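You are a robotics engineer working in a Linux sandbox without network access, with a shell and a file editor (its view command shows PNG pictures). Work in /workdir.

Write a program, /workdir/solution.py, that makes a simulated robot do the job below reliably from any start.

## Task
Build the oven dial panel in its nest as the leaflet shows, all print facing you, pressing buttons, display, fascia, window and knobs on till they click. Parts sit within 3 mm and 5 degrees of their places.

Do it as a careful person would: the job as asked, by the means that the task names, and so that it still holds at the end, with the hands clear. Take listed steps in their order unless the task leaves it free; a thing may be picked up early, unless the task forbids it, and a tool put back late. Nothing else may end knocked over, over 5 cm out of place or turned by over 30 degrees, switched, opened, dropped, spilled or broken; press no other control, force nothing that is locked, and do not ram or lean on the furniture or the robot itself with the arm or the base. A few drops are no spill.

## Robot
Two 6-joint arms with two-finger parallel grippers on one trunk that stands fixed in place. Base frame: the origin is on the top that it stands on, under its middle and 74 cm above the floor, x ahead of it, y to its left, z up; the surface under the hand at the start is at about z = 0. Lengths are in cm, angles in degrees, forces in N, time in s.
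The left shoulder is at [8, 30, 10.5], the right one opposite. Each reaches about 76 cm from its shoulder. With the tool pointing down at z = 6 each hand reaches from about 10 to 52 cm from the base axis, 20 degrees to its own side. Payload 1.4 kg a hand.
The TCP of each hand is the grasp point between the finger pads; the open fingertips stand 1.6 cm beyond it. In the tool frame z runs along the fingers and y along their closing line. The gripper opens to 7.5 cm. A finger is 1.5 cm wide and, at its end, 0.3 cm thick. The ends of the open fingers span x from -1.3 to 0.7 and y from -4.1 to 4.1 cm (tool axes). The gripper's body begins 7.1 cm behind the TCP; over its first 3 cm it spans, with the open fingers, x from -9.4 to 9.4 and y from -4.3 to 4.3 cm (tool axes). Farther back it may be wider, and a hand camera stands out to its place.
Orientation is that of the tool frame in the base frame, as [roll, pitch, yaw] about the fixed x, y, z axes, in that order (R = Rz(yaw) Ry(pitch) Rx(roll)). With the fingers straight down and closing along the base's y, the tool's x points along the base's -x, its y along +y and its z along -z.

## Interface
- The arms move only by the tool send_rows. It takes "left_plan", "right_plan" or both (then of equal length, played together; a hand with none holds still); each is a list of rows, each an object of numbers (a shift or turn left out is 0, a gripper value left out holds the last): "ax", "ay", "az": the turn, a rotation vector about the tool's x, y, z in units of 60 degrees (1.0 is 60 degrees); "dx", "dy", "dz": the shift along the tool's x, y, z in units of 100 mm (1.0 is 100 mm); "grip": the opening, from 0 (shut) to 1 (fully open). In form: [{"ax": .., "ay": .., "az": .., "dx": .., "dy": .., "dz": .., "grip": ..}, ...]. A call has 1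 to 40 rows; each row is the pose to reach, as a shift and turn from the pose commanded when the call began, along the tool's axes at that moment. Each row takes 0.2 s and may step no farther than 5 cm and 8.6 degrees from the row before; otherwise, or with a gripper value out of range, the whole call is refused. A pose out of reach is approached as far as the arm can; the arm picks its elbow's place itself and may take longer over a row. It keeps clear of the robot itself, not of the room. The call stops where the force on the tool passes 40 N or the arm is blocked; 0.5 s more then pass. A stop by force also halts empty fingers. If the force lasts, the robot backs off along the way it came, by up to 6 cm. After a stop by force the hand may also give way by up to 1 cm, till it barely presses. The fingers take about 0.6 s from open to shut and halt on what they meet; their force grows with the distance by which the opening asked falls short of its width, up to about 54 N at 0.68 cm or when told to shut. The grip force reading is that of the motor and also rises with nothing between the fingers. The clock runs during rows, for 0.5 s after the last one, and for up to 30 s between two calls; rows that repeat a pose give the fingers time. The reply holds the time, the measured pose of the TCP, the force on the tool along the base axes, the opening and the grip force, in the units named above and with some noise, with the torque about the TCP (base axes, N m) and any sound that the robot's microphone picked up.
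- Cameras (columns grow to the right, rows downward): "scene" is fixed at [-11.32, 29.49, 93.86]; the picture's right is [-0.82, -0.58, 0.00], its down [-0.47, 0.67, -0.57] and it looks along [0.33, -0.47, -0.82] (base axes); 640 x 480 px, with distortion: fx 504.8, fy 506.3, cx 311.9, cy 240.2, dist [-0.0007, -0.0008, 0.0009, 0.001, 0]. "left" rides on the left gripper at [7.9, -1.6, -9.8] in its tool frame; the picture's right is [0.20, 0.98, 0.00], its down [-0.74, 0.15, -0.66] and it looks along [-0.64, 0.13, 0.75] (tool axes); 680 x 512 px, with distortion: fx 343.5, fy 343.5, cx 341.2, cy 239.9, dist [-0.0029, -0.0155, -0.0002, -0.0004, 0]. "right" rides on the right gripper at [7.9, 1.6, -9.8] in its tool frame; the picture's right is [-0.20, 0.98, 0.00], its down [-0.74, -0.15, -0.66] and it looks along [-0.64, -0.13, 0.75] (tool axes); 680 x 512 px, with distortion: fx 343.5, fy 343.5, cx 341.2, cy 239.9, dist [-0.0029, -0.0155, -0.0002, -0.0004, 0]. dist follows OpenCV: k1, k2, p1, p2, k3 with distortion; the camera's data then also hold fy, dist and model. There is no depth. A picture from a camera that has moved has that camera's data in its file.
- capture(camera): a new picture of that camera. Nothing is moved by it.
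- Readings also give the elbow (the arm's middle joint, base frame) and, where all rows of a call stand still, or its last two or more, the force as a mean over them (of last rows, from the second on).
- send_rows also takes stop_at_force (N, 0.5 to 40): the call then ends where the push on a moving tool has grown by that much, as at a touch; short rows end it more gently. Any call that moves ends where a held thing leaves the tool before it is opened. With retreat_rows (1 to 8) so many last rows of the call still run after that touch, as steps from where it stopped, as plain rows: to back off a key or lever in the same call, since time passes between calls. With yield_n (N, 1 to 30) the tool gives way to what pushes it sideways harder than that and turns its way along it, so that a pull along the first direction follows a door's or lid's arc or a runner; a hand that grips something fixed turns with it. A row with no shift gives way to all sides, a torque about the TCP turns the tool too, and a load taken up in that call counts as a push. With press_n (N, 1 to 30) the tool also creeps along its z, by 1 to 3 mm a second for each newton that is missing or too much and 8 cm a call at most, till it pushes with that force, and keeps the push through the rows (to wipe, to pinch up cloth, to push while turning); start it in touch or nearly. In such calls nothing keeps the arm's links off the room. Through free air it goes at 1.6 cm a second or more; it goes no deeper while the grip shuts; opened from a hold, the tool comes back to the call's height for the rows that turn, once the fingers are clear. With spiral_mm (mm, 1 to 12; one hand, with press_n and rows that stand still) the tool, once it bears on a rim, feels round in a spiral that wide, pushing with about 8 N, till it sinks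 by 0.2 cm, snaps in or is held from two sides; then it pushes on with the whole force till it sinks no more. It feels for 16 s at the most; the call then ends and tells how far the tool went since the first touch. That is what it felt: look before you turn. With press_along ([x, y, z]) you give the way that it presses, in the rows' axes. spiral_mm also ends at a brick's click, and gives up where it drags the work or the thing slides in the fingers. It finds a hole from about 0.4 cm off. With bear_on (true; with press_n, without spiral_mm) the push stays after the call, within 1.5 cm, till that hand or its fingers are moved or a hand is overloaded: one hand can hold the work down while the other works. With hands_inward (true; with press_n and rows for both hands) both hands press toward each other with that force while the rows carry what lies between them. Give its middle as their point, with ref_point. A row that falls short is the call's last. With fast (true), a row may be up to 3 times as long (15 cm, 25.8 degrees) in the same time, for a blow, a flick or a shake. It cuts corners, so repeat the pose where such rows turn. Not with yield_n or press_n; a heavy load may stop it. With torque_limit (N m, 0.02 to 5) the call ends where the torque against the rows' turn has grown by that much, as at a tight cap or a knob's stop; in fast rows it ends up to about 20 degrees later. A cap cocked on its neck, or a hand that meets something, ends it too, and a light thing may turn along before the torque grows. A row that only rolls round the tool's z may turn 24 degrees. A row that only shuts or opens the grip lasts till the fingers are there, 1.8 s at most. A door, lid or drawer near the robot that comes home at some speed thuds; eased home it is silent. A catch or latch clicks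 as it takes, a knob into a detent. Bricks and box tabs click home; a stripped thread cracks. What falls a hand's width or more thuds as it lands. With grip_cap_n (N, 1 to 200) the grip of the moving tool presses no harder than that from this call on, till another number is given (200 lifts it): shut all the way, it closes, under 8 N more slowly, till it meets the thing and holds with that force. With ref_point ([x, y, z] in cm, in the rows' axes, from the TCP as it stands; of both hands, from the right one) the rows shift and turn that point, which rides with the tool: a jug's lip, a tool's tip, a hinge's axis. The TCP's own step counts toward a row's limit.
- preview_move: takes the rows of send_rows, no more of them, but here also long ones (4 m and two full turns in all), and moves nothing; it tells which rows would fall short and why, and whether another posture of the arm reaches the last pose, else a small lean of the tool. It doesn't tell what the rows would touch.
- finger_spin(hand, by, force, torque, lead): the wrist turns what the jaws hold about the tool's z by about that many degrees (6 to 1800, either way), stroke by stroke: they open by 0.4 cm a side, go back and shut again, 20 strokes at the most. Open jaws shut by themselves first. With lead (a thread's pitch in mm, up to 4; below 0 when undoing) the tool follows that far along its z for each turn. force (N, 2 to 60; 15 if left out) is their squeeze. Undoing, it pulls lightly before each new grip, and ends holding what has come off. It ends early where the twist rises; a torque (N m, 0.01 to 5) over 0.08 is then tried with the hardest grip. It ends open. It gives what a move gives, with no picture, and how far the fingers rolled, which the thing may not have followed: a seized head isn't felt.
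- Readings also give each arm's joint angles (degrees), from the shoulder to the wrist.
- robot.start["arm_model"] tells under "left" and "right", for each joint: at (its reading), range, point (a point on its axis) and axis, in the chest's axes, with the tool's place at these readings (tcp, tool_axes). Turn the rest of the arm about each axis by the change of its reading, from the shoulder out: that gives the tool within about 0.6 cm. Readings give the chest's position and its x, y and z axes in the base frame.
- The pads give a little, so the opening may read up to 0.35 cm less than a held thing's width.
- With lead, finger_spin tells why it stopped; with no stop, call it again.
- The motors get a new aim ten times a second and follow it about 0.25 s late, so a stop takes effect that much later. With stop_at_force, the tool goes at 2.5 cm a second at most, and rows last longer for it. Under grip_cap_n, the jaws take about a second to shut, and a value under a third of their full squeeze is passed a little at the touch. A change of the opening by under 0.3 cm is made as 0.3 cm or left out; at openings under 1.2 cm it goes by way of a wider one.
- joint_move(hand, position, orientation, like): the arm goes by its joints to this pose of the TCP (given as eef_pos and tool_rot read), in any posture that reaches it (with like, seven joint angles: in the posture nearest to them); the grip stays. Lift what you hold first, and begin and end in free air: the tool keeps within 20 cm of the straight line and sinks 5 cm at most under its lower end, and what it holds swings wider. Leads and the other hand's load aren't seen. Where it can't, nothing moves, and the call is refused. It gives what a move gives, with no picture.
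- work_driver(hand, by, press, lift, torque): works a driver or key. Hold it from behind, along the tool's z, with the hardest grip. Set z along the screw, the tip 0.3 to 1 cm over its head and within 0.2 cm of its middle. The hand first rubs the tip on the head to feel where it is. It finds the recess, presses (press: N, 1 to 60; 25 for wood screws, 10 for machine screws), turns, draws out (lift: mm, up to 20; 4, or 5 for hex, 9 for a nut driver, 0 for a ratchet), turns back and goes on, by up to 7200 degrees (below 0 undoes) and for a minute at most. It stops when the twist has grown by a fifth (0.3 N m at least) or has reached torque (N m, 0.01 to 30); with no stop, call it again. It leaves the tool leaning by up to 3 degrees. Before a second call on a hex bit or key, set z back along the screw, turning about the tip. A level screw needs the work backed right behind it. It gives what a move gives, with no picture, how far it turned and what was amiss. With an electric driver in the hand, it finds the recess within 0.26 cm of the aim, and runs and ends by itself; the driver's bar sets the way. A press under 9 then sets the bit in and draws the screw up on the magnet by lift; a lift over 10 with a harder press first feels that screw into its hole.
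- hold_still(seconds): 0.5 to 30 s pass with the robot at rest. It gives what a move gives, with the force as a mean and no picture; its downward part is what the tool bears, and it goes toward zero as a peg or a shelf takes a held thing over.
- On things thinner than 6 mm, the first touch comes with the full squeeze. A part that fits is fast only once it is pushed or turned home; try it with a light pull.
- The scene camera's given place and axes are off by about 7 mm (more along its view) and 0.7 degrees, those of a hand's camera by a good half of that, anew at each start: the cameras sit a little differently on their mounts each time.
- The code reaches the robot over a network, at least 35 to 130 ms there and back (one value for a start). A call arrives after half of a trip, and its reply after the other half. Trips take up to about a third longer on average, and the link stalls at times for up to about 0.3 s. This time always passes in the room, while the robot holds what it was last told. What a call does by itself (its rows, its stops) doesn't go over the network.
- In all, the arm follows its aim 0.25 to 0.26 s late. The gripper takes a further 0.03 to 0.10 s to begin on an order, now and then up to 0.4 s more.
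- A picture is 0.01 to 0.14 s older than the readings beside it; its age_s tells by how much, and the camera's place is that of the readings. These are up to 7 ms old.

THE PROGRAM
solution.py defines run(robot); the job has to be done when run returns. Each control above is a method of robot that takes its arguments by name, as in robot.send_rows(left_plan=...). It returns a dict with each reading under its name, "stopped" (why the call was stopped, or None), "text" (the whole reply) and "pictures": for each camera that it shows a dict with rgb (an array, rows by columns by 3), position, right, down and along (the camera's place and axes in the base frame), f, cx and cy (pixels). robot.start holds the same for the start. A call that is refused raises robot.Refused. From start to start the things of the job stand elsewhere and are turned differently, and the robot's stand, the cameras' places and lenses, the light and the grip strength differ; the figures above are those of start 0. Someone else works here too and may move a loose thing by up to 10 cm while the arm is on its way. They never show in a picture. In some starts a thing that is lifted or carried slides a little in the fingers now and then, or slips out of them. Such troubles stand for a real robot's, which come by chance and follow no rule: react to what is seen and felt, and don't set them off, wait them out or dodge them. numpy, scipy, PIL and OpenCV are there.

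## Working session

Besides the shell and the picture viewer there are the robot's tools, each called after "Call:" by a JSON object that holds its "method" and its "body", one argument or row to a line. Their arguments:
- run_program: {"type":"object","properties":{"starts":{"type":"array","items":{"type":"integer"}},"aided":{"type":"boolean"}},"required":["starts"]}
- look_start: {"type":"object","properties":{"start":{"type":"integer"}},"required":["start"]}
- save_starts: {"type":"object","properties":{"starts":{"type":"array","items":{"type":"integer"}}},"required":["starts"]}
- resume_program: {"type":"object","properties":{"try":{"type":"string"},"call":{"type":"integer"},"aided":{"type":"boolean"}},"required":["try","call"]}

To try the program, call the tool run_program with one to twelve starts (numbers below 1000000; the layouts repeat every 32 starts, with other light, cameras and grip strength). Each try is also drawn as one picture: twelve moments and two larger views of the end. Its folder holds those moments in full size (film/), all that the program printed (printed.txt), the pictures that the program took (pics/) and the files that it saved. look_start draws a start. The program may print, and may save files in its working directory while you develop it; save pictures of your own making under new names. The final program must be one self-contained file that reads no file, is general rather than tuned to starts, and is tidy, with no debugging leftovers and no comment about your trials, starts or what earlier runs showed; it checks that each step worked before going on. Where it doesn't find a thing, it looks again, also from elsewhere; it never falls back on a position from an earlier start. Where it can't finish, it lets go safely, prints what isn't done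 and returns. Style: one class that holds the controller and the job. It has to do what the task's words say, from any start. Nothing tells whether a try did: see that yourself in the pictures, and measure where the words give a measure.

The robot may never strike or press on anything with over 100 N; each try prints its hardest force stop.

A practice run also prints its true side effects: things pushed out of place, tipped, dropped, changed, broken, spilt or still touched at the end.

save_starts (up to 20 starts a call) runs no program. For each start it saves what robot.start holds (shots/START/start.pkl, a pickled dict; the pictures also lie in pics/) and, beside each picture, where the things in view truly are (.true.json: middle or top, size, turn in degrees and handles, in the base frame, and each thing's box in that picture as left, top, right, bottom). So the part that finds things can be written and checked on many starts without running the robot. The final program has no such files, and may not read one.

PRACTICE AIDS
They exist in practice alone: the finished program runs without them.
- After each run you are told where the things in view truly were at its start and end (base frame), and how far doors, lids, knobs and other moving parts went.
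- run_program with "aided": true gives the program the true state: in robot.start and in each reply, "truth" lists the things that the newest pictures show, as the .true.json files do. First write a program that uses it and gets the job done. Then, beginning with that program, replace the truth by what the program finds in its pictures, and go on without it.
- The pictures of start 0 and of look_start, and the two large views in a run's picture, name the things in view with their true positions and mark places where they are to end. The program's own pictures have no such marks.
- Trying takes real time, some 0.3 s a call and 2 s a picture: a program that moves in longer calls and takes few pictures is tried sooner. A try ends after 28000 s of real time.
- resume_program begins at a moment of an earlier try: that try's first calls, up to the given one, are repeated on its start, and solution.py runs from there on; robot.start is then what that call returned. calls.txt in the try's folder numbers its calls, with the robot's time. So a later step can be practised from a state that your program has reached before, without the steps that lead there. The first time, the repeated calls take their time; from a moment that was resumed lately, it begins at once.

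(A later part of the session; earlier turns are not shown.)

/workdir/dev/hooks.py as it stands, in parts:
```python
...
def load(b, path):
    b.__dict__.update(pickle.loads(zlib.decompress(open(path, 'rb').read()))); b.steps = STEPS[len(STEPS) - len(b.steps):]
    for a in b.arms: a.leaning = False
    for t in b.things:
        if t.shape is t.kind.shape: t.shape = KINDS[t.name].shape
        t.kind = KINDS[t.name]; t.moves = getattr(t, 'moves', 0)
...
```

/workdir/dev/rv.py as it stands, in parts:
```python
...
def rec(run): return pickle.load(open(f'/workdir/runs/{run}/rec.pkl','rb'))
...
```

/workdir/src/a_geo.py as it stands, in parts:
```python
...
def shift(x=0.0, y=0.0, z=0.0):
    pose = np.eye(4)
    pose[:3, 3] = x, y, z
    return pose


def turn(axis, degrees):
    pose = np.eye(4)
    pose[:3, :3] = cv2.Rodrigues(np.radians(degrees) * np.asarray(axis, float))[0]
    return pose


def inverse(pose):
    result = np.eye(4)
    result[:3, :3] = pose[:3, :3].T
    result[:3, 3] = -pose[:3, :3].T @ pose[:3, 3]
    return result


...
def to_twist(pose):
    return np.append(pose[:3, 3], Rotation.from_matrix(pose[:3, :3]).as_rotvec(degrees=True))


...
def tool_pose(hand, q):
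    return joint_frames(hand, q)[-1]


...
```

```bash
cd /workdir; python dev/digest.py 024; grep -h -A0 "HITCH" runs/024_start*/log.txt | cut -c1-220
```

```text
67: S ~boa pla:-1=-0.15 spa:-0 spa:0 spa:-1 spa:-1 boa:-1 red:0* ora:0*+ yel:0* whi:1* blu:-0* gre:0* dis:7*+ fas:0+*+=-0.21 win:1*+ kno:2* kno:0* calls 534 real 1743 cpu 103
70: S ~boa pla:-1 spa:-1=-0.16 spa:-1 spa:-1=-0.18 spa:-1 boa:-1 red:-0*+ ora:1* yel:-1*+ whi:1* blu:-0*+ gre:-0* ~dis dis:7*+ ~fas fas:5+*+=-0.15 win:1+*+ kno:-1* kno:-0*+ calls 580 real 1920 cpu 135
73: S ~dis pla:1 spa:-0 !he spacer isn't where it was! S spa:-2=-0.16 spa:-0 spa:20,-1 ~boa boa:0 red:-0*+ ora:0* yel:-1*+ whi:1* blu:-1* gre:1* dis:6*+ ~fas fas:5 !han a row can; nothing moved! S ~fas fas:0+*+ win:1+*+ kno:1*+ kno:-1* calls 768 real 2401 cpu 146
86: S ~boa !e slipped out of the fingers! S pla:-0 spa:-0 spa:-1 spa:0 spa:-1 boa:-1 red:-0* ora:-1* yel:1*+ whi:0* blu:-0* gre:0* dis:6*+ ~fas fas:4 !han a row can; nothing moved! S ~fas fas:4 !han a row can; nothing moved! S ~fas fas:-0+*+ win:1+*+ kno:0*+ kno:-1*+ calls 894 real 2804 cpu 214
87: S ~boa pla:1=-0.15 spa:-1=-0.15 spa:-1 spa:-0 spa:-1 boa:-0 red:-1* ora:-1*+ yel:-0*+ whi:-1*+ blu:-1* gre:-1*+ ~dis dis:6+,7*+ ~fas !a slipped out of the fingers! S fas !a slipped out of the fingers! S fas:-0+*+ win:1+*+ kno:-0*+ !the knob isn't where it was! S kno:-2*+ calls 779 real 2461 cpu 163
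89: S pla:-1=-0.15 spa:-1=-0.15 spa:-1 spa:-1 spa:0 boa:-1 red:1* ora:1* yel:-0* whi:-1*+ blu:-0*+ gre:-1*+ dis:7*+ ~fas fas:4 !han a row can; nothing moved! S ~fas fas:4 !han a row can; nothing moved! S ~fas !he fascia isn't where it was! S fas:5 !han a row can; nothing moved! calls 601 real 2124 cpu 148
90: S !e display isn't where it was! S ~dis ~pla pla:21,27,27,24,23,25,23,23,26,28,27,23 !the plate doesn't go in! S ~pla pla:1 spa:-1 spa:-0 spa:-1 spa:-0 boa:1 red:1* ora:1* yel:1* whi:1* blu:1* gre:0* ~dis dis:7*+ ~fas fas:4 !han a row can; nothing moved! S ~fas fas:-0+*+ win:6+++,P !traight move is out of reach! calls 1175 real 3168 cpu 288
91: S ~boa pla:-0=-0.15 spa:-2 spa:-1 spa:-1 spa:-1 !the board isn't where it was! S ~boa boa:-1 red:-1*+ ora:-0*+ ~yel yel:0*+ whi:0* blu:0*+ gre:-1*+ dis:6*+ ~fas fas:-0+*+ win:1+*+ ~kno kno:0*+ kno:0* calls 664 real 2306 cpu 184
92: S ~dis pla:-1 spa:-0=-0.15 spa:-2 !he spacer isn't where it was! S spa:-1=-0.17 spa:-1 ~boa boa:-1 red:0*+ ora:-0*+ yel:0*+ whi:0* blu:-1* gre:-0*+ dis:7*+ ~fas fas:1+*+ win:1+*+ kno:-1* kno:-0*+ calls 600 real 1983 cpu 138
93: S ~boa pla:-0 spa:-1 spa:-1=-0.15 spa:-1 spa:-0 boa:-0 red:-1* ora:1* yel:1*+ whi:-1*+ blu:-2* gre:-1*+ dis:6*+ ~fas fas:4 !han a row can; nothing moved! S ~fas fas:4 !han a row can; nothing moved! S ~fas fas:4 !han a row can; nothing moved! S ~fas fas !a slipped out of the fingers! calls 654 real 2244 cpu 186
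94: S ~dis pla:1=-0.16 spa:-1=-0.16 spa:-0 spa:-2 spa:-2 boa:-1 red:-1*+ ora:-0* yel:0* whi:-1*+ blu:-0*+ !the green isn't where it was! S gre:-0* dis:6*+ ~fas fas:1+*+ win:1+*+ kno:0*+ kno:18*+ calls 653 real 2000 cpu 126
95: S pla:-0 spa:-0 spa:-1 spa:-2 spa:-1 boa:-0 red:0* ora:0*+ yel:-1* whi:-0*+ blu:-0*+ gre:-0* ~dis dis:6*+ fas:-0++*+ win:1+*+ kno:-0* kno:0* calls 541 real 1848 cpu 107
HITCH the spacer isn't where it was call 107 shot 27 in build>advance>take>examine
--
HITCH row 13 steps farther than a row can; nothing moved call 546 shot 119 in build>advance>seat>insert>push>send>call>_answer
--
HITCH the plate slipped out of the fingers call 94 shot 32 in build>advance>take>rise>glide>steer>send
--
HITCH row 13 steps farther than a row can; nothing moved call 579 shot 149 in build>advance>seat>insert>push>send>call>_answer
--
HITCH row 13 steps farther than a row can; nothing moved call 681 shot 183 in build>advance>seat>insert>push>send>call>_answer
--
HITCH the fascia slipped out of the fingers call 445 shot 103 in build>advance>set_down>travel>send
--
HITCH the fascia slipped out of the fingers call 491 shot 117 in build>advance>seat>insert>travel>send
--
HITCH the knob isn't where it was call 689 shot 182 in build>advance>take>examine
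--
HITCH row 13 steps farther than a row can; nothing moved call 445 shot 100 in build>advance>seat>insert>push>send>call>_answer
--
HITCH row 13 steps farther than a row can; nothing moved call 505 shot 117 in build>advance>seat>insert>push>send>call>_answer
--
HITCH the fascia isn't where it was call 545 shot 130 in build>advance>take>examine
--
HITCH row 13 steps farther than a row can; nothing moved call 601 shot 146 in build>advance>seat>insert>push>send>call>_answer
--
    if len([n for n in NOTES if n.startswith('H:')]) >= MAX_HITCHES: raise RuntimeError('hitches')
--
HITCH the display isn't where it was call 29 shot 12 in build>advance>take>examine
--
HITCH the plate doesn't go in call 543 shot 82 in build>advance>seat>insert
--
HITCH row 14 steps farther than a row can; nothing moved call 1041 shot 187 in build>advance>seat>insert>push>send>call>_answer
--
HITCH a straight move is out of reach call 1175 shot 213 in build>advance>seat>press>glide
--
    if len([n for n in NOTES if n.startswith('H:')]) >= MAX_HITCHES: raise RuntimeError('hitches')
--
HITCH the board isn't where it was call 193 shot 47 in build>advance>take>examine
--
HITCH the spacer isn't where it was call 132 shot 32 in build>advance>take>examine
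--
HITCH row 14 steps farther than a row can; nothing moved call 475 shot 108 in build>advance>seat>insert>push>send>call>_answer
--
HITCH row 14 steps farther than a row can; nothing moved call 537 shot 126 in build>advance>seat>insert>push>send>call>_answer
--
HITCH row 14 steps farther than a row can; nothing moved call 604 shot 145 in build>advance>seat>insert>push>send>call>_answer
--
HITCH the fascia slipped out of the fingers call 654 shot 160 in build>advance>seat>insert>travel>send
--
    if len([n for n in NOTES if n.startswith('H:')]) >= MAX_HITCHES: raise RuntimeError('hitches')
--
HITCH the green isn't where it was call 417 shot 97 in build>advance>take>examine
```

```bash
cd /workdir; for s in 86 87 93; do echo "== $s"; grep -B14 "HITCH.*slipped" runs/024_start$s/log.txt | grep -v "^  nest\|^  leaflet\|^  tray" | cut -c1-200; done
```

```text
== 86
      #28 nest s0.97 n27 True moved [-0.06 -0.27  0.09 -0.51  0.18  0.04]
      stage 0.40 [-0.09 -0.11  0.11] F [3.6, -2.5, 2.4]
      stage -0.10 [-0.04 -0.1   0.09] F [3.8, -1.9, 3.8]
    lower: left 0.09 [-0.04 -0.1   0.09] [-0.26  0.22  0.11] F [3.8, -1.9, 3.8]
    eased [12.23 11.87 -0.56] F [1.0, -0.4, 0.2]
      #29 nest s0.96 n33 True moved [ 0.01  0.06 -0.03  0.09 -0.04 -0.11]
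      #29 accept board s0.78 n536 [40.55 12.01  0.38] yaw -89.9 lean 0.4
STEP plate [0. 0. 0.] call 85 clock 220.2 real 583 cpu 76
  take plate [16.12 59.83  0.01] left tilt 0 w 5.8 cost 0.0 q [ 68.  24. 100.  59.  -0. -11.] call 85
      #30 accept plate s0.76 n174 [16.17 59.9   0.01] yaw 59.7 lean 0.0
      #31 plate s0.75 n172 True moved [ 0.03 -0.    0.04  0.09  0.   -0.02]
    settle 0 calls [-0.14 -0.07  0.13] [ 0.03  0.26 -0.11]
    settle 1 calls [-0.04  0.    0.1 ] [-0.19 -0.03 -0.08]
      TEXT ['stopped in row 6 (left hand): the held thing left the tool; the commanded pose is now the measured one'] call 94
HITCH the plate slipped out of the fingers call 94 shot 32 in build>advance>take>rise>glide>steer>send
== 87
    height seen 0.09
    SEATED display [0.02 0.02 0.09 0.1  0.61 0.32]
STEP fascia [0.  0.  4.1] call 435 clock 771.5 real 1493 cpu 109
  take fascia [43.79 -6.21  3.3 ] right tilt 15 w 5.8 cost 0.3 q [32. 38. 73. 60. 14. 65.] call 435
      #101 nest s0.83 n106 True moved [ 0.01 -0.42  0.14 -0.59 -0.17  0.13]
      #101 accept fascia s0.70 n330 [43.78 -6.04  3.3 ] yaw 95.0 lean 0.0
      #102 nest s0.84 n113 True moved [ 0.03 -0.12  0.04 -0.2  -0.01  0.06]
      #102 board s0.52 n6 None moved [ 0.   -0.01  0.01  0.01  0.02  0.03]
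      #102 fascia s0.67 n313 True moved [ 0.01  0.01  0.03  0.12  0.11 -0.03]
    settle 0 calls [ 0.07 -0.13  0.01] [-0.01  0.2   0.13]
    settle 1 calls [-0.04 -0.03 -0.06] [-0.07  0.12 -0.25]
    taken: w 5.76 off [ 0.03  0.    0.03  0.   -0.07  0.  ]
  set down at [40.85  3.44  3.3 ] 90
      TEXT ['stopped in row 5 (right hand): the held thing left the tool; the commanded pose is now the measured one'] call 445
HITCH the fascia slipped out of the fingers call 445 shot 103 in build>advance>set_down>travel>send
SURVEY call 445 shot 103
    resync [ 0.   -0.81  0.89 -0.66 -0.04 -0.02]
STEP fascia [0.  0.  4.1] call 478 clock 874.1 real 1615 cpu 122
  take fascia [43.78 -6.25  3.3 ] left tilt 15 w 5.8 cost 0.4 q [-41.  51.  52.  65.  -9. -47.] call 478
      #115 accept fascia s0.71 n375 [43.6  -6.19  3.29] yaw 93.5 lean 0.0
      #116 fascia s0.63 n337 True moved [-0.    0.01 -0.04  0.19 -0.15  0.01]
    settle 1 calls [ 0.2  -0.   -0.05] [-0.09 -0.06  0.04]
    settle 1 calls [-0.05  0.01  0.02] [-0.1   0.51 -0.  ]
    taken: w 5.78 off [ 0.02 -0.   -0.06 -0.   -0.06  0.  ]
  seat fascia q [-24.  -2. 122.  64.  14. 113.] call 490
      TEXT ['stopped in row 5 (left hand): the held thing left the tool; the commanded pose is now the measured one'] call 491
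HITCH the fascia slipped out of the fingers call 491 shot 117 in build>advance>seat>insert>travel>send
== 93
STEP fascia [0.  0.  4.1] call 644 clock 1255.5 real 2210 cpu 183
  take fascia [ 16.72 -10.33   3.3 ] right tilt 0 w 5.8 cost 0.1 q [ 68.   1. 125.  52.  -1.  23.] call 644
      #158 nest s0.67 n109 True moved [-0.2  -0.18 -0.15 -0.53  0.56 -0.05]
      #158 board s0.81 n81 True moved [ 0.03 -0.01  0.04 -0.08  0.04 -0.  ]
      #158 accept fascia s0.69 n309 [ 16.86 -10.36   3.31] yaw -90.1 lean 0.0
      #159 nest s0.67 n108 True moved [-0.06 -0.08 -0.08 -0.39  0.14  0.07]
      #159 board s0.62 n38 True moved [ 0.01 -0.    0.01 -0.03  0.02 -0.  ]
      #159 fascia s0.63 n286 True moved [ 0.   -0.01  0.02 -0.26  0.08 -0.  ]
    settle 0 calls [0.08 0.03 0.21] [-0.23 -0.01 -0.13]
    settle 1 calls [ 0.04 -0.    0.06] [0.07 0.14 0.66]
    taken: w 5.75 off [ 0.01 -0.   -0.06 -0.   -0.07  0.  ]
  seat fascia q [ 23.  -5. 127.  57.  -0.  68.] call 653
      TEXT ['stopped in row 8 (right hand): the held thing left the tool; the commanded pose is now the measured one'] call 654
HITCH the fascia slipped out of the fingers call 654 shot 160 in build>advance>seat>insert>travel>send
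```

```bash
cd /workdir; grep -B14 "HITCH.*slipped" runs/020_start85/log.txt | cut -c1-200; sed -n '443,446p;489,492p' runs/024_start87/calls.txt | cut -c1-300; ls runs/024_start87 | head -30
```

```text
      #97 nest s0.87 n182 True moved [ 0.02  0.06  0.05  0.13  0.16 -0.2 ]
      #97 board s0.68 n326 True moved [ 0.03  0.05 -0.05 -0.09 -0.13 -0.07]
      #97 at seat display s0.76 n132
    height seen 0.12
    SEATED display [ 0.01  0.02  0.12  0.1  -0.04  0.89]
STEP fascia [0.  0.  4.1] call 431 clock 751.7 real 1398 cpu 76
  take fascia [ 35.64 -61.94   3.3 ] right tilt 15 w 5.8 cost 0.2 q [-47.  35.  80.  52.  -3. -17.] call 431
      #98 accept fascia s0.69 n317 [ 35.42 -61.65   3.3 ] yaw 115.0 lean 0.1
      #99 fascia s0.66 n315 True moved [ 0.02  0.   -0.01  0.32 -0.34 -0.02]
    settle 1 calls [-0.11  0.05 -0.22] [ 0.67  0.95 -0.04]
    settle 1 calls [ 0.01 -0.    0.12] [-0.02  0.08  0.04]
    taken: w 5.75 off [-0.01  0.   -0.14 -0.   -0.02  0.  ]
  seat fascia q [ 10.  -7. 127.  57.  16.  81.] call 441
      TEXT ['stopped in row 37 (right hand): the held thing left the tool; the commanded pose is now the measured one'] call 442
HITCH the fascia slipped out of the fingers call 442 shot 100 in build>advance>seat>insert>travel>send
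443 793.0 s send_rows
444 795.0 s send_rows
445 796.8 s send_rows
446 799.0 s send_rows
489 901.4 s send_rows
490 903.6 s send_rows
491 905.5 s send_rows
492 908.3 s send_rows
calls.txt
ctl.pkl
film
film.png
log.txt
pics
printed.txt
rec.pkl
solution.py
state104.pkl
state129.pkl
state161.pkl
state188.pkl
state215.pkl
state245.pkl
state272.pkl
state302.pkl
state328.pkl
state34.pkl
state357.pkl
state383.pkl
state404.pkl
state435.pkl
state478.pkl
state52.pkl
state596.pkl
state630.pkl
state658.pkl
state686.pkl
state751.pkl
```

```bash
cd /workdir; grep -n "STEP\|HITCH\|SURVEY" runs/024_start90/log.txt | head -20; awk 'NR>=1 && NR<=95' runs/024_start90/log.txt | cut -c1-190 | grep -v "stage"
```

```text
1:SURVEY call 0 shot 0
3:STEP plate [0. 0. 0.] call 26 clock 80.3 real 385 cpu 65
7:HITCH the display isn't where it was call 29 shot 12 in build>advance>take>examine
8:SURVEY call 29 shot 12
10:STEP plate [0. 0. 0.] call 57 clock 195.8 real 587 cpu 115
28:STEP plate [0. 0. 0.] call 77 clock 243.2 real 665 cpu 120
46:STEP plate [0. 0. 0.] call 98 clock 291.6 real 752 cpu 128
264:HITCH the plate doesn't go in call 543 shot 82 in build>advance>seat>insert
265:SURVEY call 543 shot 82
274:STEP plate [0. 0. 0.] call 584 clock 899.5 real 1686 cpu 204
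303:STEP spacer [-10.    1.4   2.1] call 616 clock 964.6 real 1775 cpu 208
338:STEP spacer [-10.   -1.4   2.1] call 651 clock 1023.0 real 1859 cpu 210
365:STEP spacer [10.   1.4  2.1] call 680 clock 1069.5 real 1926 cpu 211
397:STEP spacer [10.  -1.4  2.1] call 709 clock 1111.0 real 1989 cpu 213
427:STEP board [0.   0.   2.26] call 737 clock 1149.9 real 2057 cpu 215
459:STEP red [-7.7   0.    4.48] call 779 clock 1217.3 real 2158 cpu 222
491:STEP orange [-5.9   0.    4.48] call 806 clock 1269.2 real 2234 cpu 223
528:STEP yellow [-4.1   0.    4.48] call 835 clock 1314.8 real 2312 cpu 225
561:STEP white [4.1  0.   4.48] call 869 clock 1363.2 real 2380 cpu 227
594:STEP blue [5.9  0.   4.48] call 898 clock 1407.4 real 2447 cpu 228
SURVEY call 0 shot 0
  leaflet 48.0,-19.9,-90 c222 s0; tray 24.1,-47.4,81 c62 s87; rest 38.5,14.4,-89 c68 s71; plate 17.1,18.4,93 c65 s71; fascia 52.3,-51.3,-165 c54 s68; board 40.7,24.1,-21 c60 s68; window 42.5
STEP plate [0. 0. 0.] call 26 clock 80.3 real 385 cpu 65
  take display [31.13 -2.27  2.06] left tilt 0 w 5.0 cost 0.3 q [-52.  21. 101.  35.  -0.  11.] call 26
      #11 nest s0.69 n302 True moved [-0.56 -0.5   0.18 -1.68  0.47  0.08]
      last seek s0.20 n33
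HITCH the display isn't where it was call 29 shot 12 in build>advance>take>examine
SURVEY call 29 shot 12
  leaflet 48.0,-19.9,-90 c222 s0; tray 24.1,-47.3,81 c65 s88; rest 38.4,14.4,-89 c64 s71; plate 17.1,18.4,93 c65 s70; fascia 52.5,-51.3,-164 c54 s68; board 40.6,24.3,-21 c59 s68; window 42.4
STEP plate [0. 0. 0.] call 57 clock 195.8 real 587 cpu 115
  take display [27.12 -6.66  2.11] left tilt 0 w 5.0 cost 0.3 q [-60.  24.  97.  36.   4.  23.] call 57
      #23 nest s0.60 n319 True moved [-0.46 -0.59  0.17 -1.55  0.5   0.03]
      #23 accept display s0.66 n111 [27.15 -6.96  2.09] yaw -132.3 lean 18.9
      #24 nest s0.61 n309 True moved [-0.01 -0.07  0.07 -0.38  0.06  0.05]
      #24 display s0.64 n109 True moved [-0.01  0.02 -0.07 -0.43 -0.13 -0.12]
    settle 1 calls [-0.01  0.12 -0.1 ] [ 0.51 -0.62 -0.16]
    settle 1 calls [-0.02  0.02 -0.05] [ 0.47  0.01 -0.08]
    taken: w 4.89 off [ 0.    0.05  0.04  0.36 -0.    0.  ]
  set down at [16.53 -0.84  1.6 ] -120
      #25 held display s0.73 n108 | s0.73 n110 vs taken [-0.   -0.09 -0.06  0.73 -0.23  0.14] w 4.89
      #25 nest s0.61 n112 True moved [-0.53 -0.66 -0.1  -0.87  1.07 -0.32]
    lower: left 0.07 [-0.08  0.09  0.07] [0.09 0.01 0.07] F [0.6, 0.1, 2.7]
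    eased [-15.08 -11.97   0.87] F [0.6, -1.6, 1.1]
      #26 nest s0.59 n86 True moved [-0.06 -0.2   0.23 -0.19  0.11 -0.02]
      #26 accept display s0.66 n111 [15.71 -0.36  1.25] yaw -119.9 lean 19.9
STEP plate [0. 0. 0.] call 77 clock 243.2 real 665 cpu 120
  take plate [17.01 18.4  -0.02] left tilt 0 w 5.8 cost 0.9 q [-54. -15. 143.  51.  -3. -27.] call 77
      #27 nest s0.78 n43 True moved [-0.19 -0.06 -0.28 -0.23  0.33  0.07]
      #27 accept plate s0.69 n154 [17.47 18.07  0.03] yaw 92.8 lean 0.0
      #28 nest s0.82 n17 None moved [-0.02 -0.04 -0.06 -0.12  0.05 -0.  ]
      #28 plate s0.71 n157 True moved [0.05 0.05 0.12 0.17 0.07 0.01]
    settle 0 calls [ 0.03 -0.05  0.25] [-0.21 -0.2  -0.35]
    settle 1 calls [-0.03 -0.06  0.01] [ 0.15  0.06 -0.18]
    taken: w 5.72 off [ 0.07 -0.   -0.03  0.    0.07  0.  ]
  set down at [19.5 23.2  0. ] -90
    TIGHT ROUTE -0.4
      #29 held plate s0.63 n120 | s0.72 n136 vs taken [-0.02  0.09 -0.05  0.38  0.84  0.57] w 5.72
    lower: left 0.27 [0.1  0.07 0.27] [ 0.07 -0.13  0.19] F [0.8, 3.2, 10.3]
    eased [-38.98  -8.78  -0.56] F [-0.5, -0.3, 0.1]
      #30 accept plate s0.68 n149 [19.58 23.24  0.02] yaw -90.1 lean 0.0
STEP plate [0. 0. 0.] call 98 clock 291.6 real 752 cpu 128
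  take plate [19.58 23.24  0.02] left tilt 15 w 5.8 cost 2.0 q [-23. -29. 149.  53. -16. -61.] call 98
      #31 nest s0.68 n330 True moved [-0.18 -0.45 -0.53 -1.39  0.41 -0.05]
      #31 accept plate s0.71 n134 [19.64 23.23  0.02] yaw -90.4 lean 0.0
      #32 nest s0.71 n295 True moved [-0.01 -0.08 -0.05 -0.27  0.04 -0.04]
      #32 plate s0.76 n159 True moved [-0.   -0.02  0.02 -0.02 -0.05  0.  ]
    settle 0 calls [-0.    0.01  0.29] [-0.08 -0.22 -0.23]
    settle 1 calls [ 0.03 -0.01  0.01] [-0.18 -0.39  0.08]
    taken: w 5.72 off [-0.01  0.    0.01  0.    0.13  0.  ]
  seat plate q [-63.  51.  53.  62.  -9. -20.] call 107
      #33 held plate s0.69 n135 | s0.69 n137 vs taken [-0.11 -0.   -0.   -0.02  0.3  -0.16] w 5.72
      #33 nest s0.71 n73 True moved [-0.61 -0.67 -0.73 -1.01  1.66 -0.63]
      #34 held plate s0.70 n140 | s0.71 n141 vs taken [-0.1  -0.    0.02 -0.32 -0.39 -0.23] w 5.72
      #34 SURPRISE s0.87 n65
      #34 nest s0.87 n65 True moved [-0.7  -0.22 -0.44 -0.82  1.15 -0.17]
    settle 8 calls [ 0.17 -0.3   0.76] [-0.67 -1.01  0.01]
      #35 held plate s0.71 n140 | s0.72 n142 vs taken [-0.09  0.    0.01 -0.32 -0.94 -0.2 ] w 5.72
      #35 nest s0.89 n63 True moved [-0.06  0.18 -0.02  0.01  0.08  0.06]
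    settle 8 calls [ 0.06 -0.29  0.73] [-0.7  -0.95 -0.02]
      #36 held plate s0.73 n143 | s0.74 n144 vs taken [-0.09 -0.    0.02 -0.36 -1.26 -0.18] w 5.72
      #36 nest s0.83 n60 True moved [-0.28  0.07  0.09 -0.27  0.22  0.1 ]
    settle 8 calls [-0.02 -0.44  0.57] [-0.71 -1.31 -0.17]
    lower: left 2.07 [-0.04 -0.01  2.07] [-0.48 -0.78 -0.03] F [-3.9, 2.9, 4.5]
    push 6 [ 0.06 -0.16  1.98  1.51 -0.88 -0.39] F [-1.2, 4.3, 10.4]
    push 12 [-0.01 -0.22  1.84  1.3  -0.6  -0.37] F [-1.7, 1.8, 16.0]
    eased [ 0.13 -0.12  2.31] F [3.7, -5.8, 2.9]
      #37 held plate s0.74 n145 | s0.75 n146 vs taken [-0.09  0.    0.02 -0.29 -1.71 -0.12] w 5.72
      #37 nest s0.69 n73 True moved [ 0.04 -0.42 -0.55 -0.35  0.26 -0.3 ]
      #38 held plate s0.74 n145 | s0.75 n146 vs taken [-0.09  0.    0.01 -0.32 -1.74 -0.14] w 5.72
      #38 nest s0.91 n67 True moved [-0.46 -0.16 -0.19 -0.48  0.79 -0.31]
    settle 8 calls [ 0.16 -0.34  0.84] [-1.47 -0.2   0.05]
      #39 held plate s0.73 n144 | s0.74 n144 vs taken [-0.09  0.    0.01 -0.24 -1.69 -0.12] w 5.72
      #39 SURPRISE s0.73 n75
      #39 nest s0.73 n75 True moved [-0.13 -0.1  -0.49 -0.26  0.42 -0.25]
    settle 8 calls [ 0.24 -0.49  1.14] [-1.59 -0.44  0.05]
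      #40 held plate s0.74 n145 | s0.75 n147 vs taken [-0.09  0.    0.01 -0.22 -1.84 -0.12] w 5.72
      #40 nest s0.72 n70 True moved [ 0.1  -0.   -0.15 -0.01 -0.08  0.04]
    settle 8 calls [ 0.19 -0.4   1.21] [-1.71 -0.51 -0.03]
    lower: left 2.72 [ 0.21 -0.33  2.72] [-1.88 -1.13 -0.43] F [-3.3, 4.8, 7.1]
    push 6 [ 0.26  0.14  2.64  1.19 -2.93 -0.43] F [-2.4, 4.5, 10.0]
    push 12 [ 0.2   0.08  2.47  0.86 -2.46 -0.39] F [-2.3, 5.0, 14.1]
    eased [0.5  0.2  2.97] F [0.9, -1.3, 2.0]
      #41 held plate s0.74 n147 | s0.75 n148 vs taken [-0.1   0.    0.02 -0.28 -0.54 -0.09] w 5.72
      #41 nest s0.77 n75 True moved [ 0.07 -0.15 -0.1  -0.26 -0.01 -0.03]
      #42 held plate s0.74 n146 | s0.75 n147 vs taken [-0.1   0.    0.03 -0.34 -0.53 -0.06] w 5.72
      #42 nest s0.89 n65 True moved [-0.01  0.07 -0.04 -0.14  0.05  0.12]
```

View /workdir/runs/024_start90/film.png

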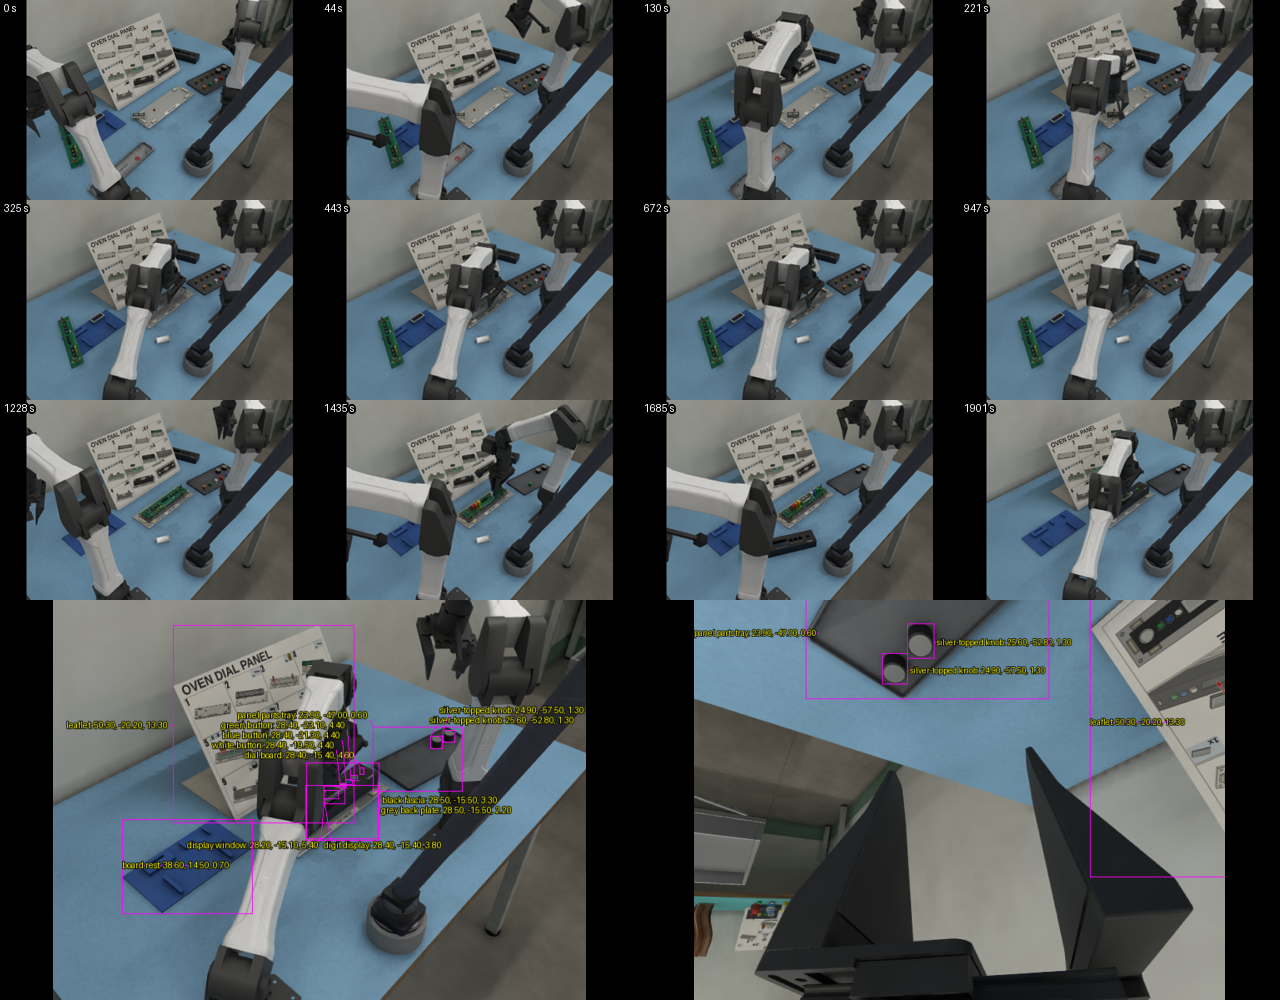

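```bash
cd /workdir/dev; export OMP_NUM_THREADS=1 OPENBLAS_NUM_THREADS=1; cat rv.py | head -30; python rv.py 024_start90 "33:nest;34:nest;36:nest;39:nest" 1
```

```text
"""rv.py RUN_start idx[:name|:raw|:x,y,w,h];.. [scale]  -- draws recorded fits"""
from core import *
def shape_of(name,parts):
    s=KINDS[name.strip('*')].carried if '*' in name else KINDS[name].shape
    if name=='nest' or name=='board' and parts>5:
        own=np.eye(4) if name=='nest' else STEPS[5].seat; L=[s]
        for st in STEPS[0 if name=='nest' else 6:parts]:
            m=moved(KINDS[st.name].fitted,inverse(own)@st.seat); L.append(m if st.base==name and st.name!='board' else plain(m))
        s=joined(L)
    return s
def rec(run): return pickle.load(open(f'/workdir/runs/{run}/rec.pkl','rb'))
def view_of(r,grip=True):
    p=dict(r['meta']); p['rgb']=cv2.imdecode(r['jpg'],1); v=make_view(p)
    if grip: cover_gripper(v,r['hand'],r['mount'],r['opening'])
    return v
if __name__=='__main__':
    R=rec(sys.argv[1]); sc=float(sys.argv[3]) if len(sys.argv)>3 else 1.3; ims=[]
    for spec in sys.argv[2].split(';' if ';' in sys.argv[2] or ':' in sys.argv[2] else ','):
        if not spec: continue
        i,*o=spec.split(':'); r=R[int(i)]; raw='raw' in o; v=view_of(r,not raw)
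        names=[x for x in o if x.strip('*') in KINDS]; box=[x for x in o if ',' in x]
        items=[] if raw else [(shape_of(f[0],f[4] if isinstance(f[4],int) else 0),f[1]) for f in r['fits'] if not names or f[0] in names]
        im=draw(v,items,sc,crop=bool(names) and not box)
        if box: x,y,w,h=(np.array(box[0].split(','),int)*sc).astype(int); im=im[y:y+h,x:x+w].copy()
        cv2.putText(im,i,(3,14),0,.5,(0,255,255)); ims.append(im)
    sheet(ims)
```

View /workdir/view/a.png

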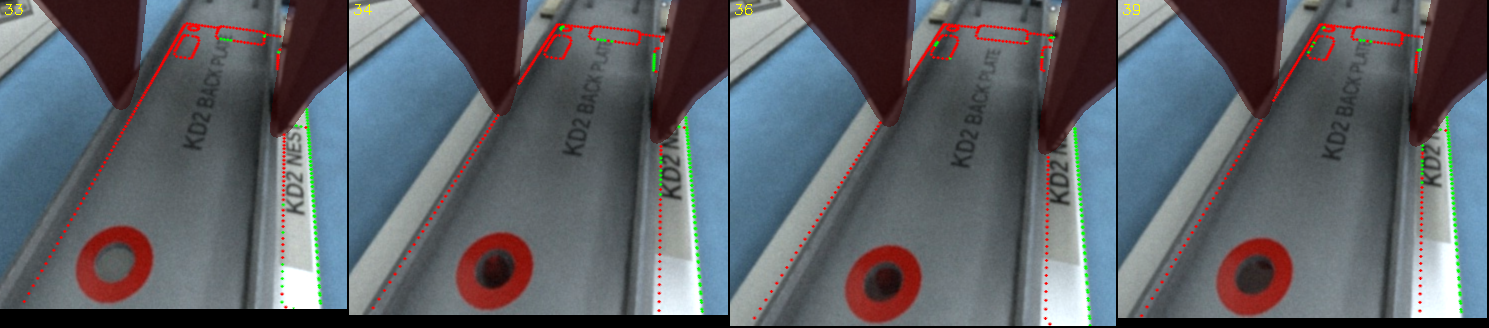

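```bash
cd /workdir/dev; export OMP_NUM_THREADS=1 OPENBLAS_NUM_THREADS=1; python rv.py 024_start90 "11;23;31;33" 1; cat dbg.py; python - <<'E'
from core import *
R=pickle.load(open('/workdir/runs/024_start90/rec.pkl','rb'))
for h in ('left','right'):
    r=[r for r in R if r['hand']==h][0]; print(h, r['mount'][:3,3], to_twist(r['mount']))
for s in (86,87,89,91,92,93,94,95,67,70,73):
    R=pickle.load(open(f'/workdir/runs/024_start{s}/rec.pkl','rb'))
    print(s,[to_twist([r for r in R if r['hand']==h][0]['mount']).round(2) for h in ('left','right')])
E
```

```text
"""helpers to replay shots of a run with the state before them"""
import sys,os,glob
exec(open('/workdir/dev/mock.py').read().split("if __name__")[0])
_c=open('/workdir/dev/core.py').read(); exec(_c[_c.index('def draw'):_c.index('def diff')])
LOGF=open('pre.txt','w')
def at(run,i):
    """builder in the last saved state before shot i, and that shot"""
    R=pickle.load(open(f'/workdir/runs/{run}/rec.pkl','rb')); r=R[i]
    call=max(c for c in (int(f.split('state')[1][:-4]) for f in glob.glob(f'/workdir/runs/{run}/state*')) if c<=r['call'])
    b=P.__new__(P); load(b,f'/workdir/runs/{run}/state{call}.pkl')
    for t in b.things:
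        if t.kind.grips and t.seat is None or t.name in('tray','rest'): t.shape=t.kind.shape
    return b,R
def shot_of(b,R,i):
    r=R[i]; arm=b.arms[r['hand']=='right']; arm.links=r['links']; arm.opening=r['opening']; p=dict(r['meta'],rgb=cv2.imdecode(r['jpg'],1)); r0=next(x for x in R if x['hand']==r['hand']); arm.gains=make_view(dict(r0['meta'],rgb=cv2.imdecode(r0['jpg'],1))).gains
    s=b.make_shot(arm,p); b.attend(s); return s
left [ 7.43 -1.61 -9.39] [  7.43  -1.61  -9.39 -34.38 -27.87  74.73]
right [ 7.76  1.61 -9.1 ] [  7.76   1.61  -9.1  -29.25 -35.92  96.73]
86 [array([  8.34,  -1.69, -10.  , -34.56, -28.33,  74.52]), array([  7.81,   1.3 ,  -9.15, -29.38, -36.17,  97.02])]
87 [array([  7.64,  -1.85,  -9.28, -34.3 , -28.1 ,  74.62]), array([  7.74,   1.74,  -9.42, -29.68, -35.79,  97.17])]
89 [array([  7.75,  -1.56,  -9.74, -34.41, -27.6 ,  74.9 ]), array([  8.03,   1.83,  -9.86, -29.4 , -36.08,  96.59])]
91 [array([  7.85,  -1.91,  -9.73, -34.01, -27.87,  74.82]), array([  8.64,   1.78,  -9.9 , -29.99, -35.95,  97.07])]
92 [array([  7.83,  -1.25,  -9.19, -34.45, -27.79,  74.55]), array([  7.79,   1.55, -10.09, -29.71, -36.3 ,  96.88])]
93 [array([  7.84,  -1.77, -10.26, -34.45, -27.99,  74.44]), array([  7.36,   1.89,  -9.51, -29.59, -35.66,  96.8 ])]
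94 [array([  7.5 ,  -1.34,  -9.45, -34.34, -28.06,  74.74]), array([  7.74,   1.54,  -9.35, -28.98, -36.53,  96.9 ])]
95 [array([  7.96,  -1.55, -10.24, -34.29, -27.76,  74.81]), array([  7.66,   1.18,  -9.23, -29.1 , -36.2 ,  96.98])]
67 [array([  7.87,  -1.69,  -9.61, -34.03, -28.02,  74.84]), array([  8.22,   1.36, -10.01, -29.57, -36.39,  96.76])]
70 [array([  7.22,  -1.51,  -9.59, -34.51, -27.75,  74.81]), array([  7.79,   1.83, -10.2 , -29.56, -36.05,  96.75])]
73 [array([  7.48,  -1.33,  -9.48, -34.12, -27.75,  74.75]), array([  7.83,   1.68,  -9.87, -29.69, -36.24,  97.18])]
```

View /workdir/view/a.png

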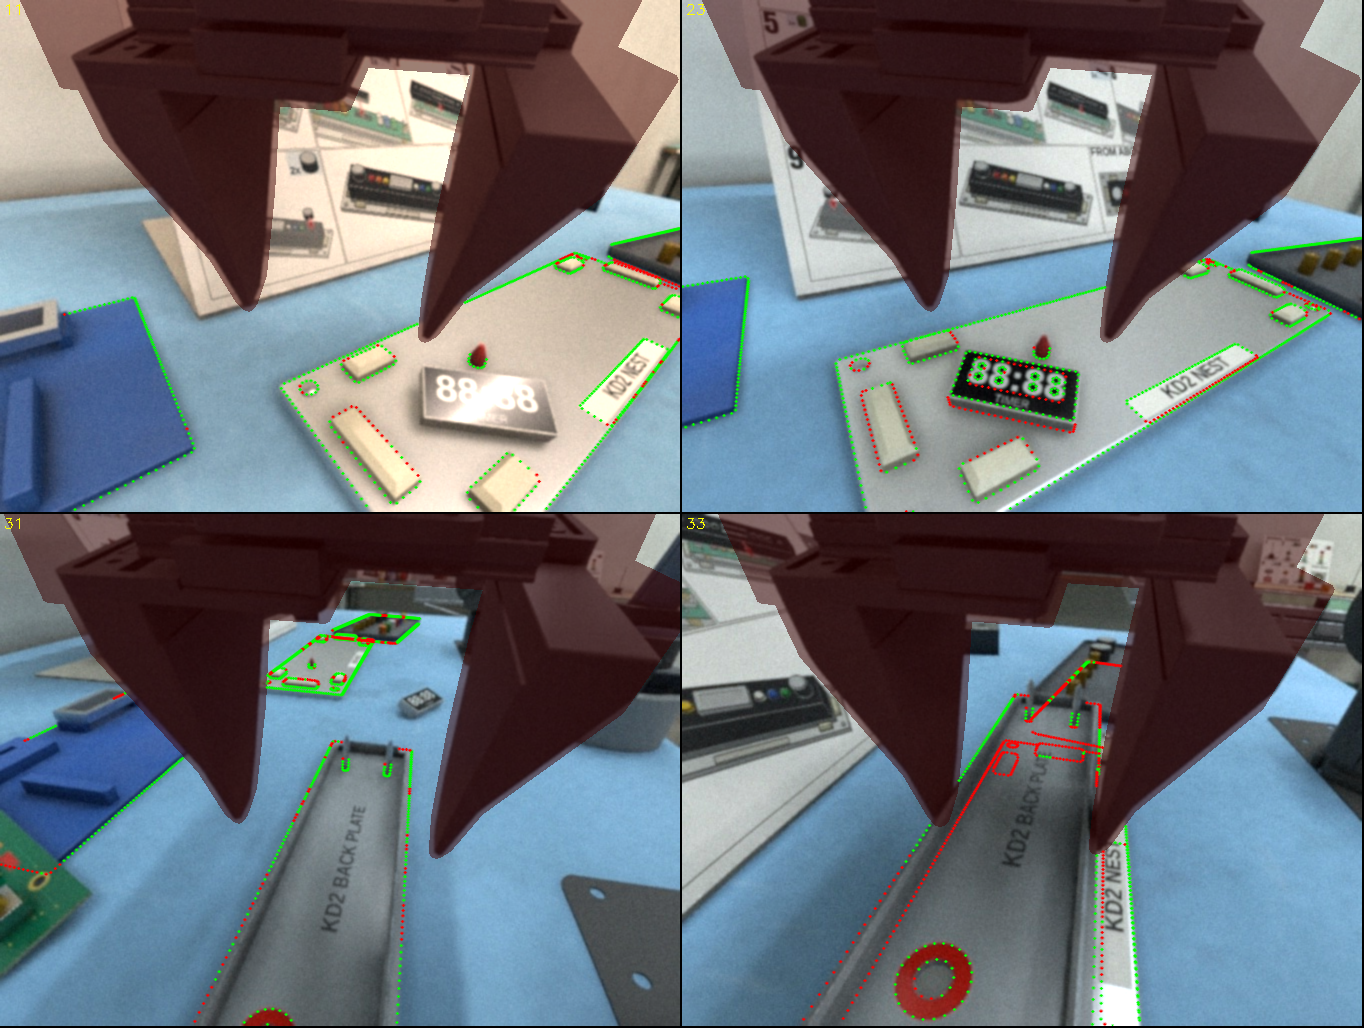

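```bash
cd /workdir/dev; export OMP_NUM_THREADS=1 OPENBLAS_NUM_THREADS=1; cat > t_cal.py <<'E'
"""t_cal.py RUN_start hand: fits the error model to the good nest views and prints residuals"""
from core import *
from scipy.optimize import least_squares
np.set_printoptions(precision=2,suppress=True,linewidth=200)
run,hand=sys.argv[1:3]
R=pickle.load(open(f'/workdir/runs/{run}/rec.pkl','rb'))
D=[(i,r,f) for i,r in enumerate(R) if r['hand']==hand for f in r['fits'] if f[0]=='nest' and f[2]>0.55 and f[3]>int(sys.argv[3])]
ny=float(sys.argv[4]); N=shift(28.5,ny,0.8)@turn(Z,-90)
def res(p):
    out=[]
    for i,r,f in D:
        cam=shift(*p[6:9])@tool_pose(hand,r['links']+p[:6])@r['mount']
        seen=N@inverse(f[1])  # true camera
        d=to_twist(cam@inverse(seen)); out.append(np.append((cam@inverse(r['mount']))[:3,3]-(seen@inverse(r['mount']))[:3,3],d[3:]))
    return np.array(out)
s=least_squares(lambda p:(res(p)*[1,1,1,.3,.3,.3]).ravel(),np.zeros(9),loss='soft_l1',f_scale=.2)
print(s.x)
for (i,r,f),e in zip(D,res(s.x)): print(i,'s%.2f n%d'%f[2:4],r['links'].round(),e,'| filter',(r['cam']-N@inverse(f[1]))[:3,3])
E
python t_cal.py 024_start90 left 100 -15.5
```

```text
[-0.25  0.98 -1.51  2.28  2.77 -6.04  0.22 -0.74 -0.72]
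4 s0.74 n288 [-64.   8.  71.  85.  25. -90.] [ 0.09  0.17  0.06 -0.02 -0.17 -0.02] | filter [-0.69  1.98 -0.34]
11 s0.69 n302 [-51.  19.  96.  42.  -0.  11.] [ 0.05 -0.1  -0.18  0.03  0.39 -0.11] | filter [-0.15  0.03  0.51]
16 s0.81 n313 [-65.   8.  72.  85.  26. -90.] [-0.05  0.22 -0.09 -0.23 -0.52  0.01] | filter [ 0.05 -0.11  0.23]
23 s0.60 n319 [-60.  21.  92.  43.   3.  23.] [-0.01 -0.16 -0.07 -0.1   0.59 -0.09] | filter [-0.31 -0.01  0.6 ]
24 s0.61 n309 [-60.  24.  91.  45.   2.  23.] [-0.01 -0.23 -0.04 -0.23  0.61 -0.13] | filter [-0.03 -0.38  0.16]
25 s0.61 n112 [-61.  34.  80.  81. -13.  35.] [-0.33 -0.04 -0.02  0.02  0.85 -0.31] | filter [-0.26 -0.15  0.04]
31 s0.68 n330 [-23. -32. 142.  62. -17. -61.] [-0.12  0.01 -0.1   0.32  0.43 -0.16] | filter [-0.02 -0.2  -0.09]
32 s0.71 n295 [-23. -30. 145.  58. -17. -61.] [-0.14  0.05  0.02  0.4   0.65 -0.06] | filter [-0.   -0.14  0.06]
82 s0.68 n201 [-20. -31. 145.  58. -26. -63.] [ 0.    0.65  0.12  0.14  1.11 -0.17] | filter [ 0.25 -0.1   1.05]
83 s0.66 n279 [-20. -33. 144.  59. -26. -61.] [-0.11  0.39  0.18  0.31  1.18  0.02] | filter [-0.11 -0.2   0.17]
88 s0.81 n323 [-65.   8.  71.  85.  25. -90.] [ 0.24  0.19 -0.06  0.07  0.14  0.02] | filter [0.02 0.07 0.61]
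95 s0.70 n336 [-31. -31. 142.  58. -15. -51.] [-0.06  0.07  0.03  0.22  0.76 -0.1 ] | filter [-0.28 -0.07  0.18]
96 s0.71 n300 [-31. -28. 144.  55. -15. -51.] [-0.07  0.08  0.06  0.32  0.89  0.  ] | filter [-0.02 -0.11  0.08]
98 s0.80 n119 [-63.  51.  48.  64. -10. -20.] [-0.11 -0.29  0.11 -0.85 -0.56 -0.34] | filter [ 0.03 -0.09  0.32]
127 s0.71 n165 [ -73.   48.   54.   74.   12. -102.] [ 0.08 -0.25  0.13 -0.59 -0.58 -0.1 ] | filter [ 0.12 -0.17  0.84]
128 s0.66 n158 [ -73.   45.   57.   70.   11. -102.] [ 0.05 -0.27  0.12 -0.51 -0.64 -0.15] | filter [ 0.03 -0.11  0.05]
129 s0.65 n152 [ -73.   45.   58.   70.   11. -102.] [ 0.04 -0.22  0.06 -0.37 -0.54 -0.14] | filter [ 0.06 -0.07 -0.03]
130 s0.65 n147 [ -73.   46.   56.   71.   11. -102.] [ 0.03 -0.23  0.04 -0.45 -0.52 -0.13] | filter [ 0.06 -0.11  0.01]
193 s0.75 n260 [-65.   8.  71.  86.  25. -90.] [ 0.    0.19  0.06 -0.06 -0.34 -0.01] | filter [0.04 0.23 0.3 ]
206 s0.73 n219 [-27.  28.  82.  61. -15. -54.] [ 0.03  0.17 -0.53  0.08  0.55 -0.04] | filter [-0.24  0.09 -0.15]
207 s0.72 n199 [-27.  29.  84.  59. -16. -55.] [ 0.01  0.14 -0.57  0.11  0.6  -0.11] | filter [ 0.03 -0.01 -0.07]
209 s0.66 n213 [-63.  58.  26.  82. -10. -21.] [ 0.16  0.07  0.04 -1.1   0.66 -0.17] | filter [ 0.14 -0.21  0.03]
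211 s0.68 n223 [-63.  59.  24.  83. -11. -20.] [ 0.21 -0.13  0.1  -1.05  1.27 -0.29] | filter [ 0.33 -0.07  0.18]
212 s0.57 n251 [-63.  57.  27.  84. -11. -21.] [-0.01 -0.19 -0.14 -0.5   0.88 -0.28] | filter [-0.   -0.15 -0.07]
```

```bash
cd /workdir; awk '/^STEP window/{p=1} p' runs/024_start90/log.txt | cut -c1-170 | head -70; cd dev;  python rv.py 024_start90 "208;209;210;211" 1
```

```text
STEP window [0.  0.  4.8] call 1114 clock 1809.5 real 3057 cpu 281
  take window [42.55 10.    1.8 ] left tilt 15 w 3.0 cost 0.7 q [-27.  30.  87.  54. -16. -55.] call 1114
      #206 nest s0.73 n219 True moved [ 0.   -0.33  0.14 -1.01 -0.12  0.18]
      #206 board s0.66 n31 True moved [ 0.01 -0.01  0.09 -0.03 -0.03  0.12]
      #206 accept window s0.74 n88 [42.59  9.87  1.81] yaw 90.8 lean 0.0
      #207 nest s0.72 n199 True moved [-0.01 -0.07 -0.03 -0.32 -0.03  0.05]
      #207 board s0.68 n27 True moved [ 0.01 -0.02  0.07  0.   -0.01  0.05]
      #207 window s0.65 n78 True moved [ 0.03  0.01  0.05 -0.07  0.    0.05]
    settle 1 calls [-0.    0.08 -0.04] [ 0.28  0.25 -0.24]
    settle 8 calls [ 0.09 -0.06  0.05] [ 0.25  0.72 -0.98]
    taken: w 2.89 off [-0.07  0.   -0.06  0.   -0.24  0.  ]
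  seat window q [-63.  53.  39.  73.  -9. -20.] call 1131
      #208 held window s0.53 n47 | s0.54 n48 vs taken [-0.01  0.    0.06  0.45 -0.71  0.8 ] w 2.89
      #208 nest s0.46 n169 True moved [-0.04 -0.02  0.58 -1.24 -0.72  0.06]
      #208 board s0.12 n6 False moved [ 0.1  -0.06  0.01  0.16 -0.01  0.  ]
      #209 held window s0.53 n47 | s0.57 n51 vs taken [-0.03  0.01  0.08  0.42 -0.23  0.57] w 2.89
      #209 nest s0.66 n213 True moved [ 0.32 -0.06  0.12 -0.55 -0.68 -0.12]
      #209 board s0.74 n70 True moved [0.37 0.02 0.08 0.09 0.05 0.09]
    settle 8 calls [ 0.06 -0.16  0.19] [-0.35  0.46 -0.12]
      #210 held window s0.60 n54 | s0.64 n57 vs taken [-0.02  0.01  0.07  0.44 -0.6   0.47] w 2.89
      #210 nest s0.42 n137 False moved [ 0.06 -0.05 -0.09 -0.76 -0.02  0.08]
      #210 board s0.80 n61 True moved [ 0.16 -0.02  0.07  0.08 -0.06 -0.04]
    settle 8 calls [-0.18  0.34 -0.22] [0.66 1.32 0.48]
      #211 held window s0.57 n50 | s0.60 n54 vs taken [-0.03  0.01  0.08  0.5  -0.5   0.41] w 2.89
      #211 nest s0.68 n223 True moved [ 0.08 -0.03  0.16 -1.27 -0.28  0.02]
      #211 board s0.76 n69 True moved [ 0.16  0.03  0.06  0.01  0.05 -0.03]
    settle 8 calls [-0.08  0.17  0.07] [ 0.06  0.69 -0.1 ]
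      stage 0.65 [ 0.62 -1.26  0.8 ] F [-3.1, 5.8, -1.4]
      stage 0.35 [ 0.05 -0.14  0.88] F [3.8, -4.2, 2.0]
      stage 0.35 [-0.16  0.24  0.59] F [-4.0, 8.8, -3.0]
    lower: left 0.59 [-0.16  0.24  0.59] [ 0.29  0.28 -0.07] F [-4.0, 8.8, -3.0]
    push 8 [-0.52 -0.33 -0.22 -1.62  1.39 -0.27] F [-3.0, 6.4, 5.8]
    push 15 [-0.58 -0.35 -0.43 -1.44  1.15 -0.21] F [-0.2, 1.4, 15.9]
    push 22 [-0.72 -0.4  -0.75 -1.57  1.55 -0.26] F [0.5, -1.0, 23.1]
      TEXT ['stopped in row 5 (left hand): the arm was blocked; the commanded pose is now the measured one'] call 1169
    push 30 [-0.6  -0.36 -0.16 -1.16  0.62 -0.13] F [-1.8, 3.9, 2.6]
    eased [-0.58 -0.36 -0.14] F [-2.4, 5.3, 1.7]
      #212 nest s0.57 n251 True moved [-0.03 -0.22 -0.19 -0.67  0.41  0.1 ]
      #212 board s0.76 n86 True moved [-0.18 -0.03  0.02 -0.03 -0.09 -0.03]
      #212 at seat window s0.43 n51
    height seen -0.12
  PRESS window
HITCH a straight move is out of reach call 1175 shot 213 in build>advance>seat>press>glide
 **k) if static else f(self, *a, **k)
                                  ~^^^^^^^^^^^^^^^
  File "solution.py", line 1565, in press
    self.glide(arm, shift(z=0.6) @ goal)
    ~~~~~~~~~~^^^^^^^^^^^^^^^^^^^^^^^^^^
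  File "solution.py", line 1055, in glide
    raise Hitch("a straight move is out of reach")
<run_path>.Hitch: a straight move is out of reach

During handling of the above exception, another exception occurred:

Traceback (most recent call last):
  File "solution.py", line 1787, in run
    try: b.build()
         ~~~~~~~^^
  File "solution.py", line 1667, in build
    self.hitched(hitch)  # DEV
    ~~~~~~~~~~~~^^^^^^^
  File "solution.py", line 1740, in hitched
    if len([n for n in NOTES if n.startswith('H:')]) >= MAX_HITCHES: raise RuntimeError('hitches')
                                                                     ^^^^^^^^^^^^^^^^^^^^^^^^^^^^^
RuntimeError: hitches

END calls 1175 real 3168 cpu 288
```

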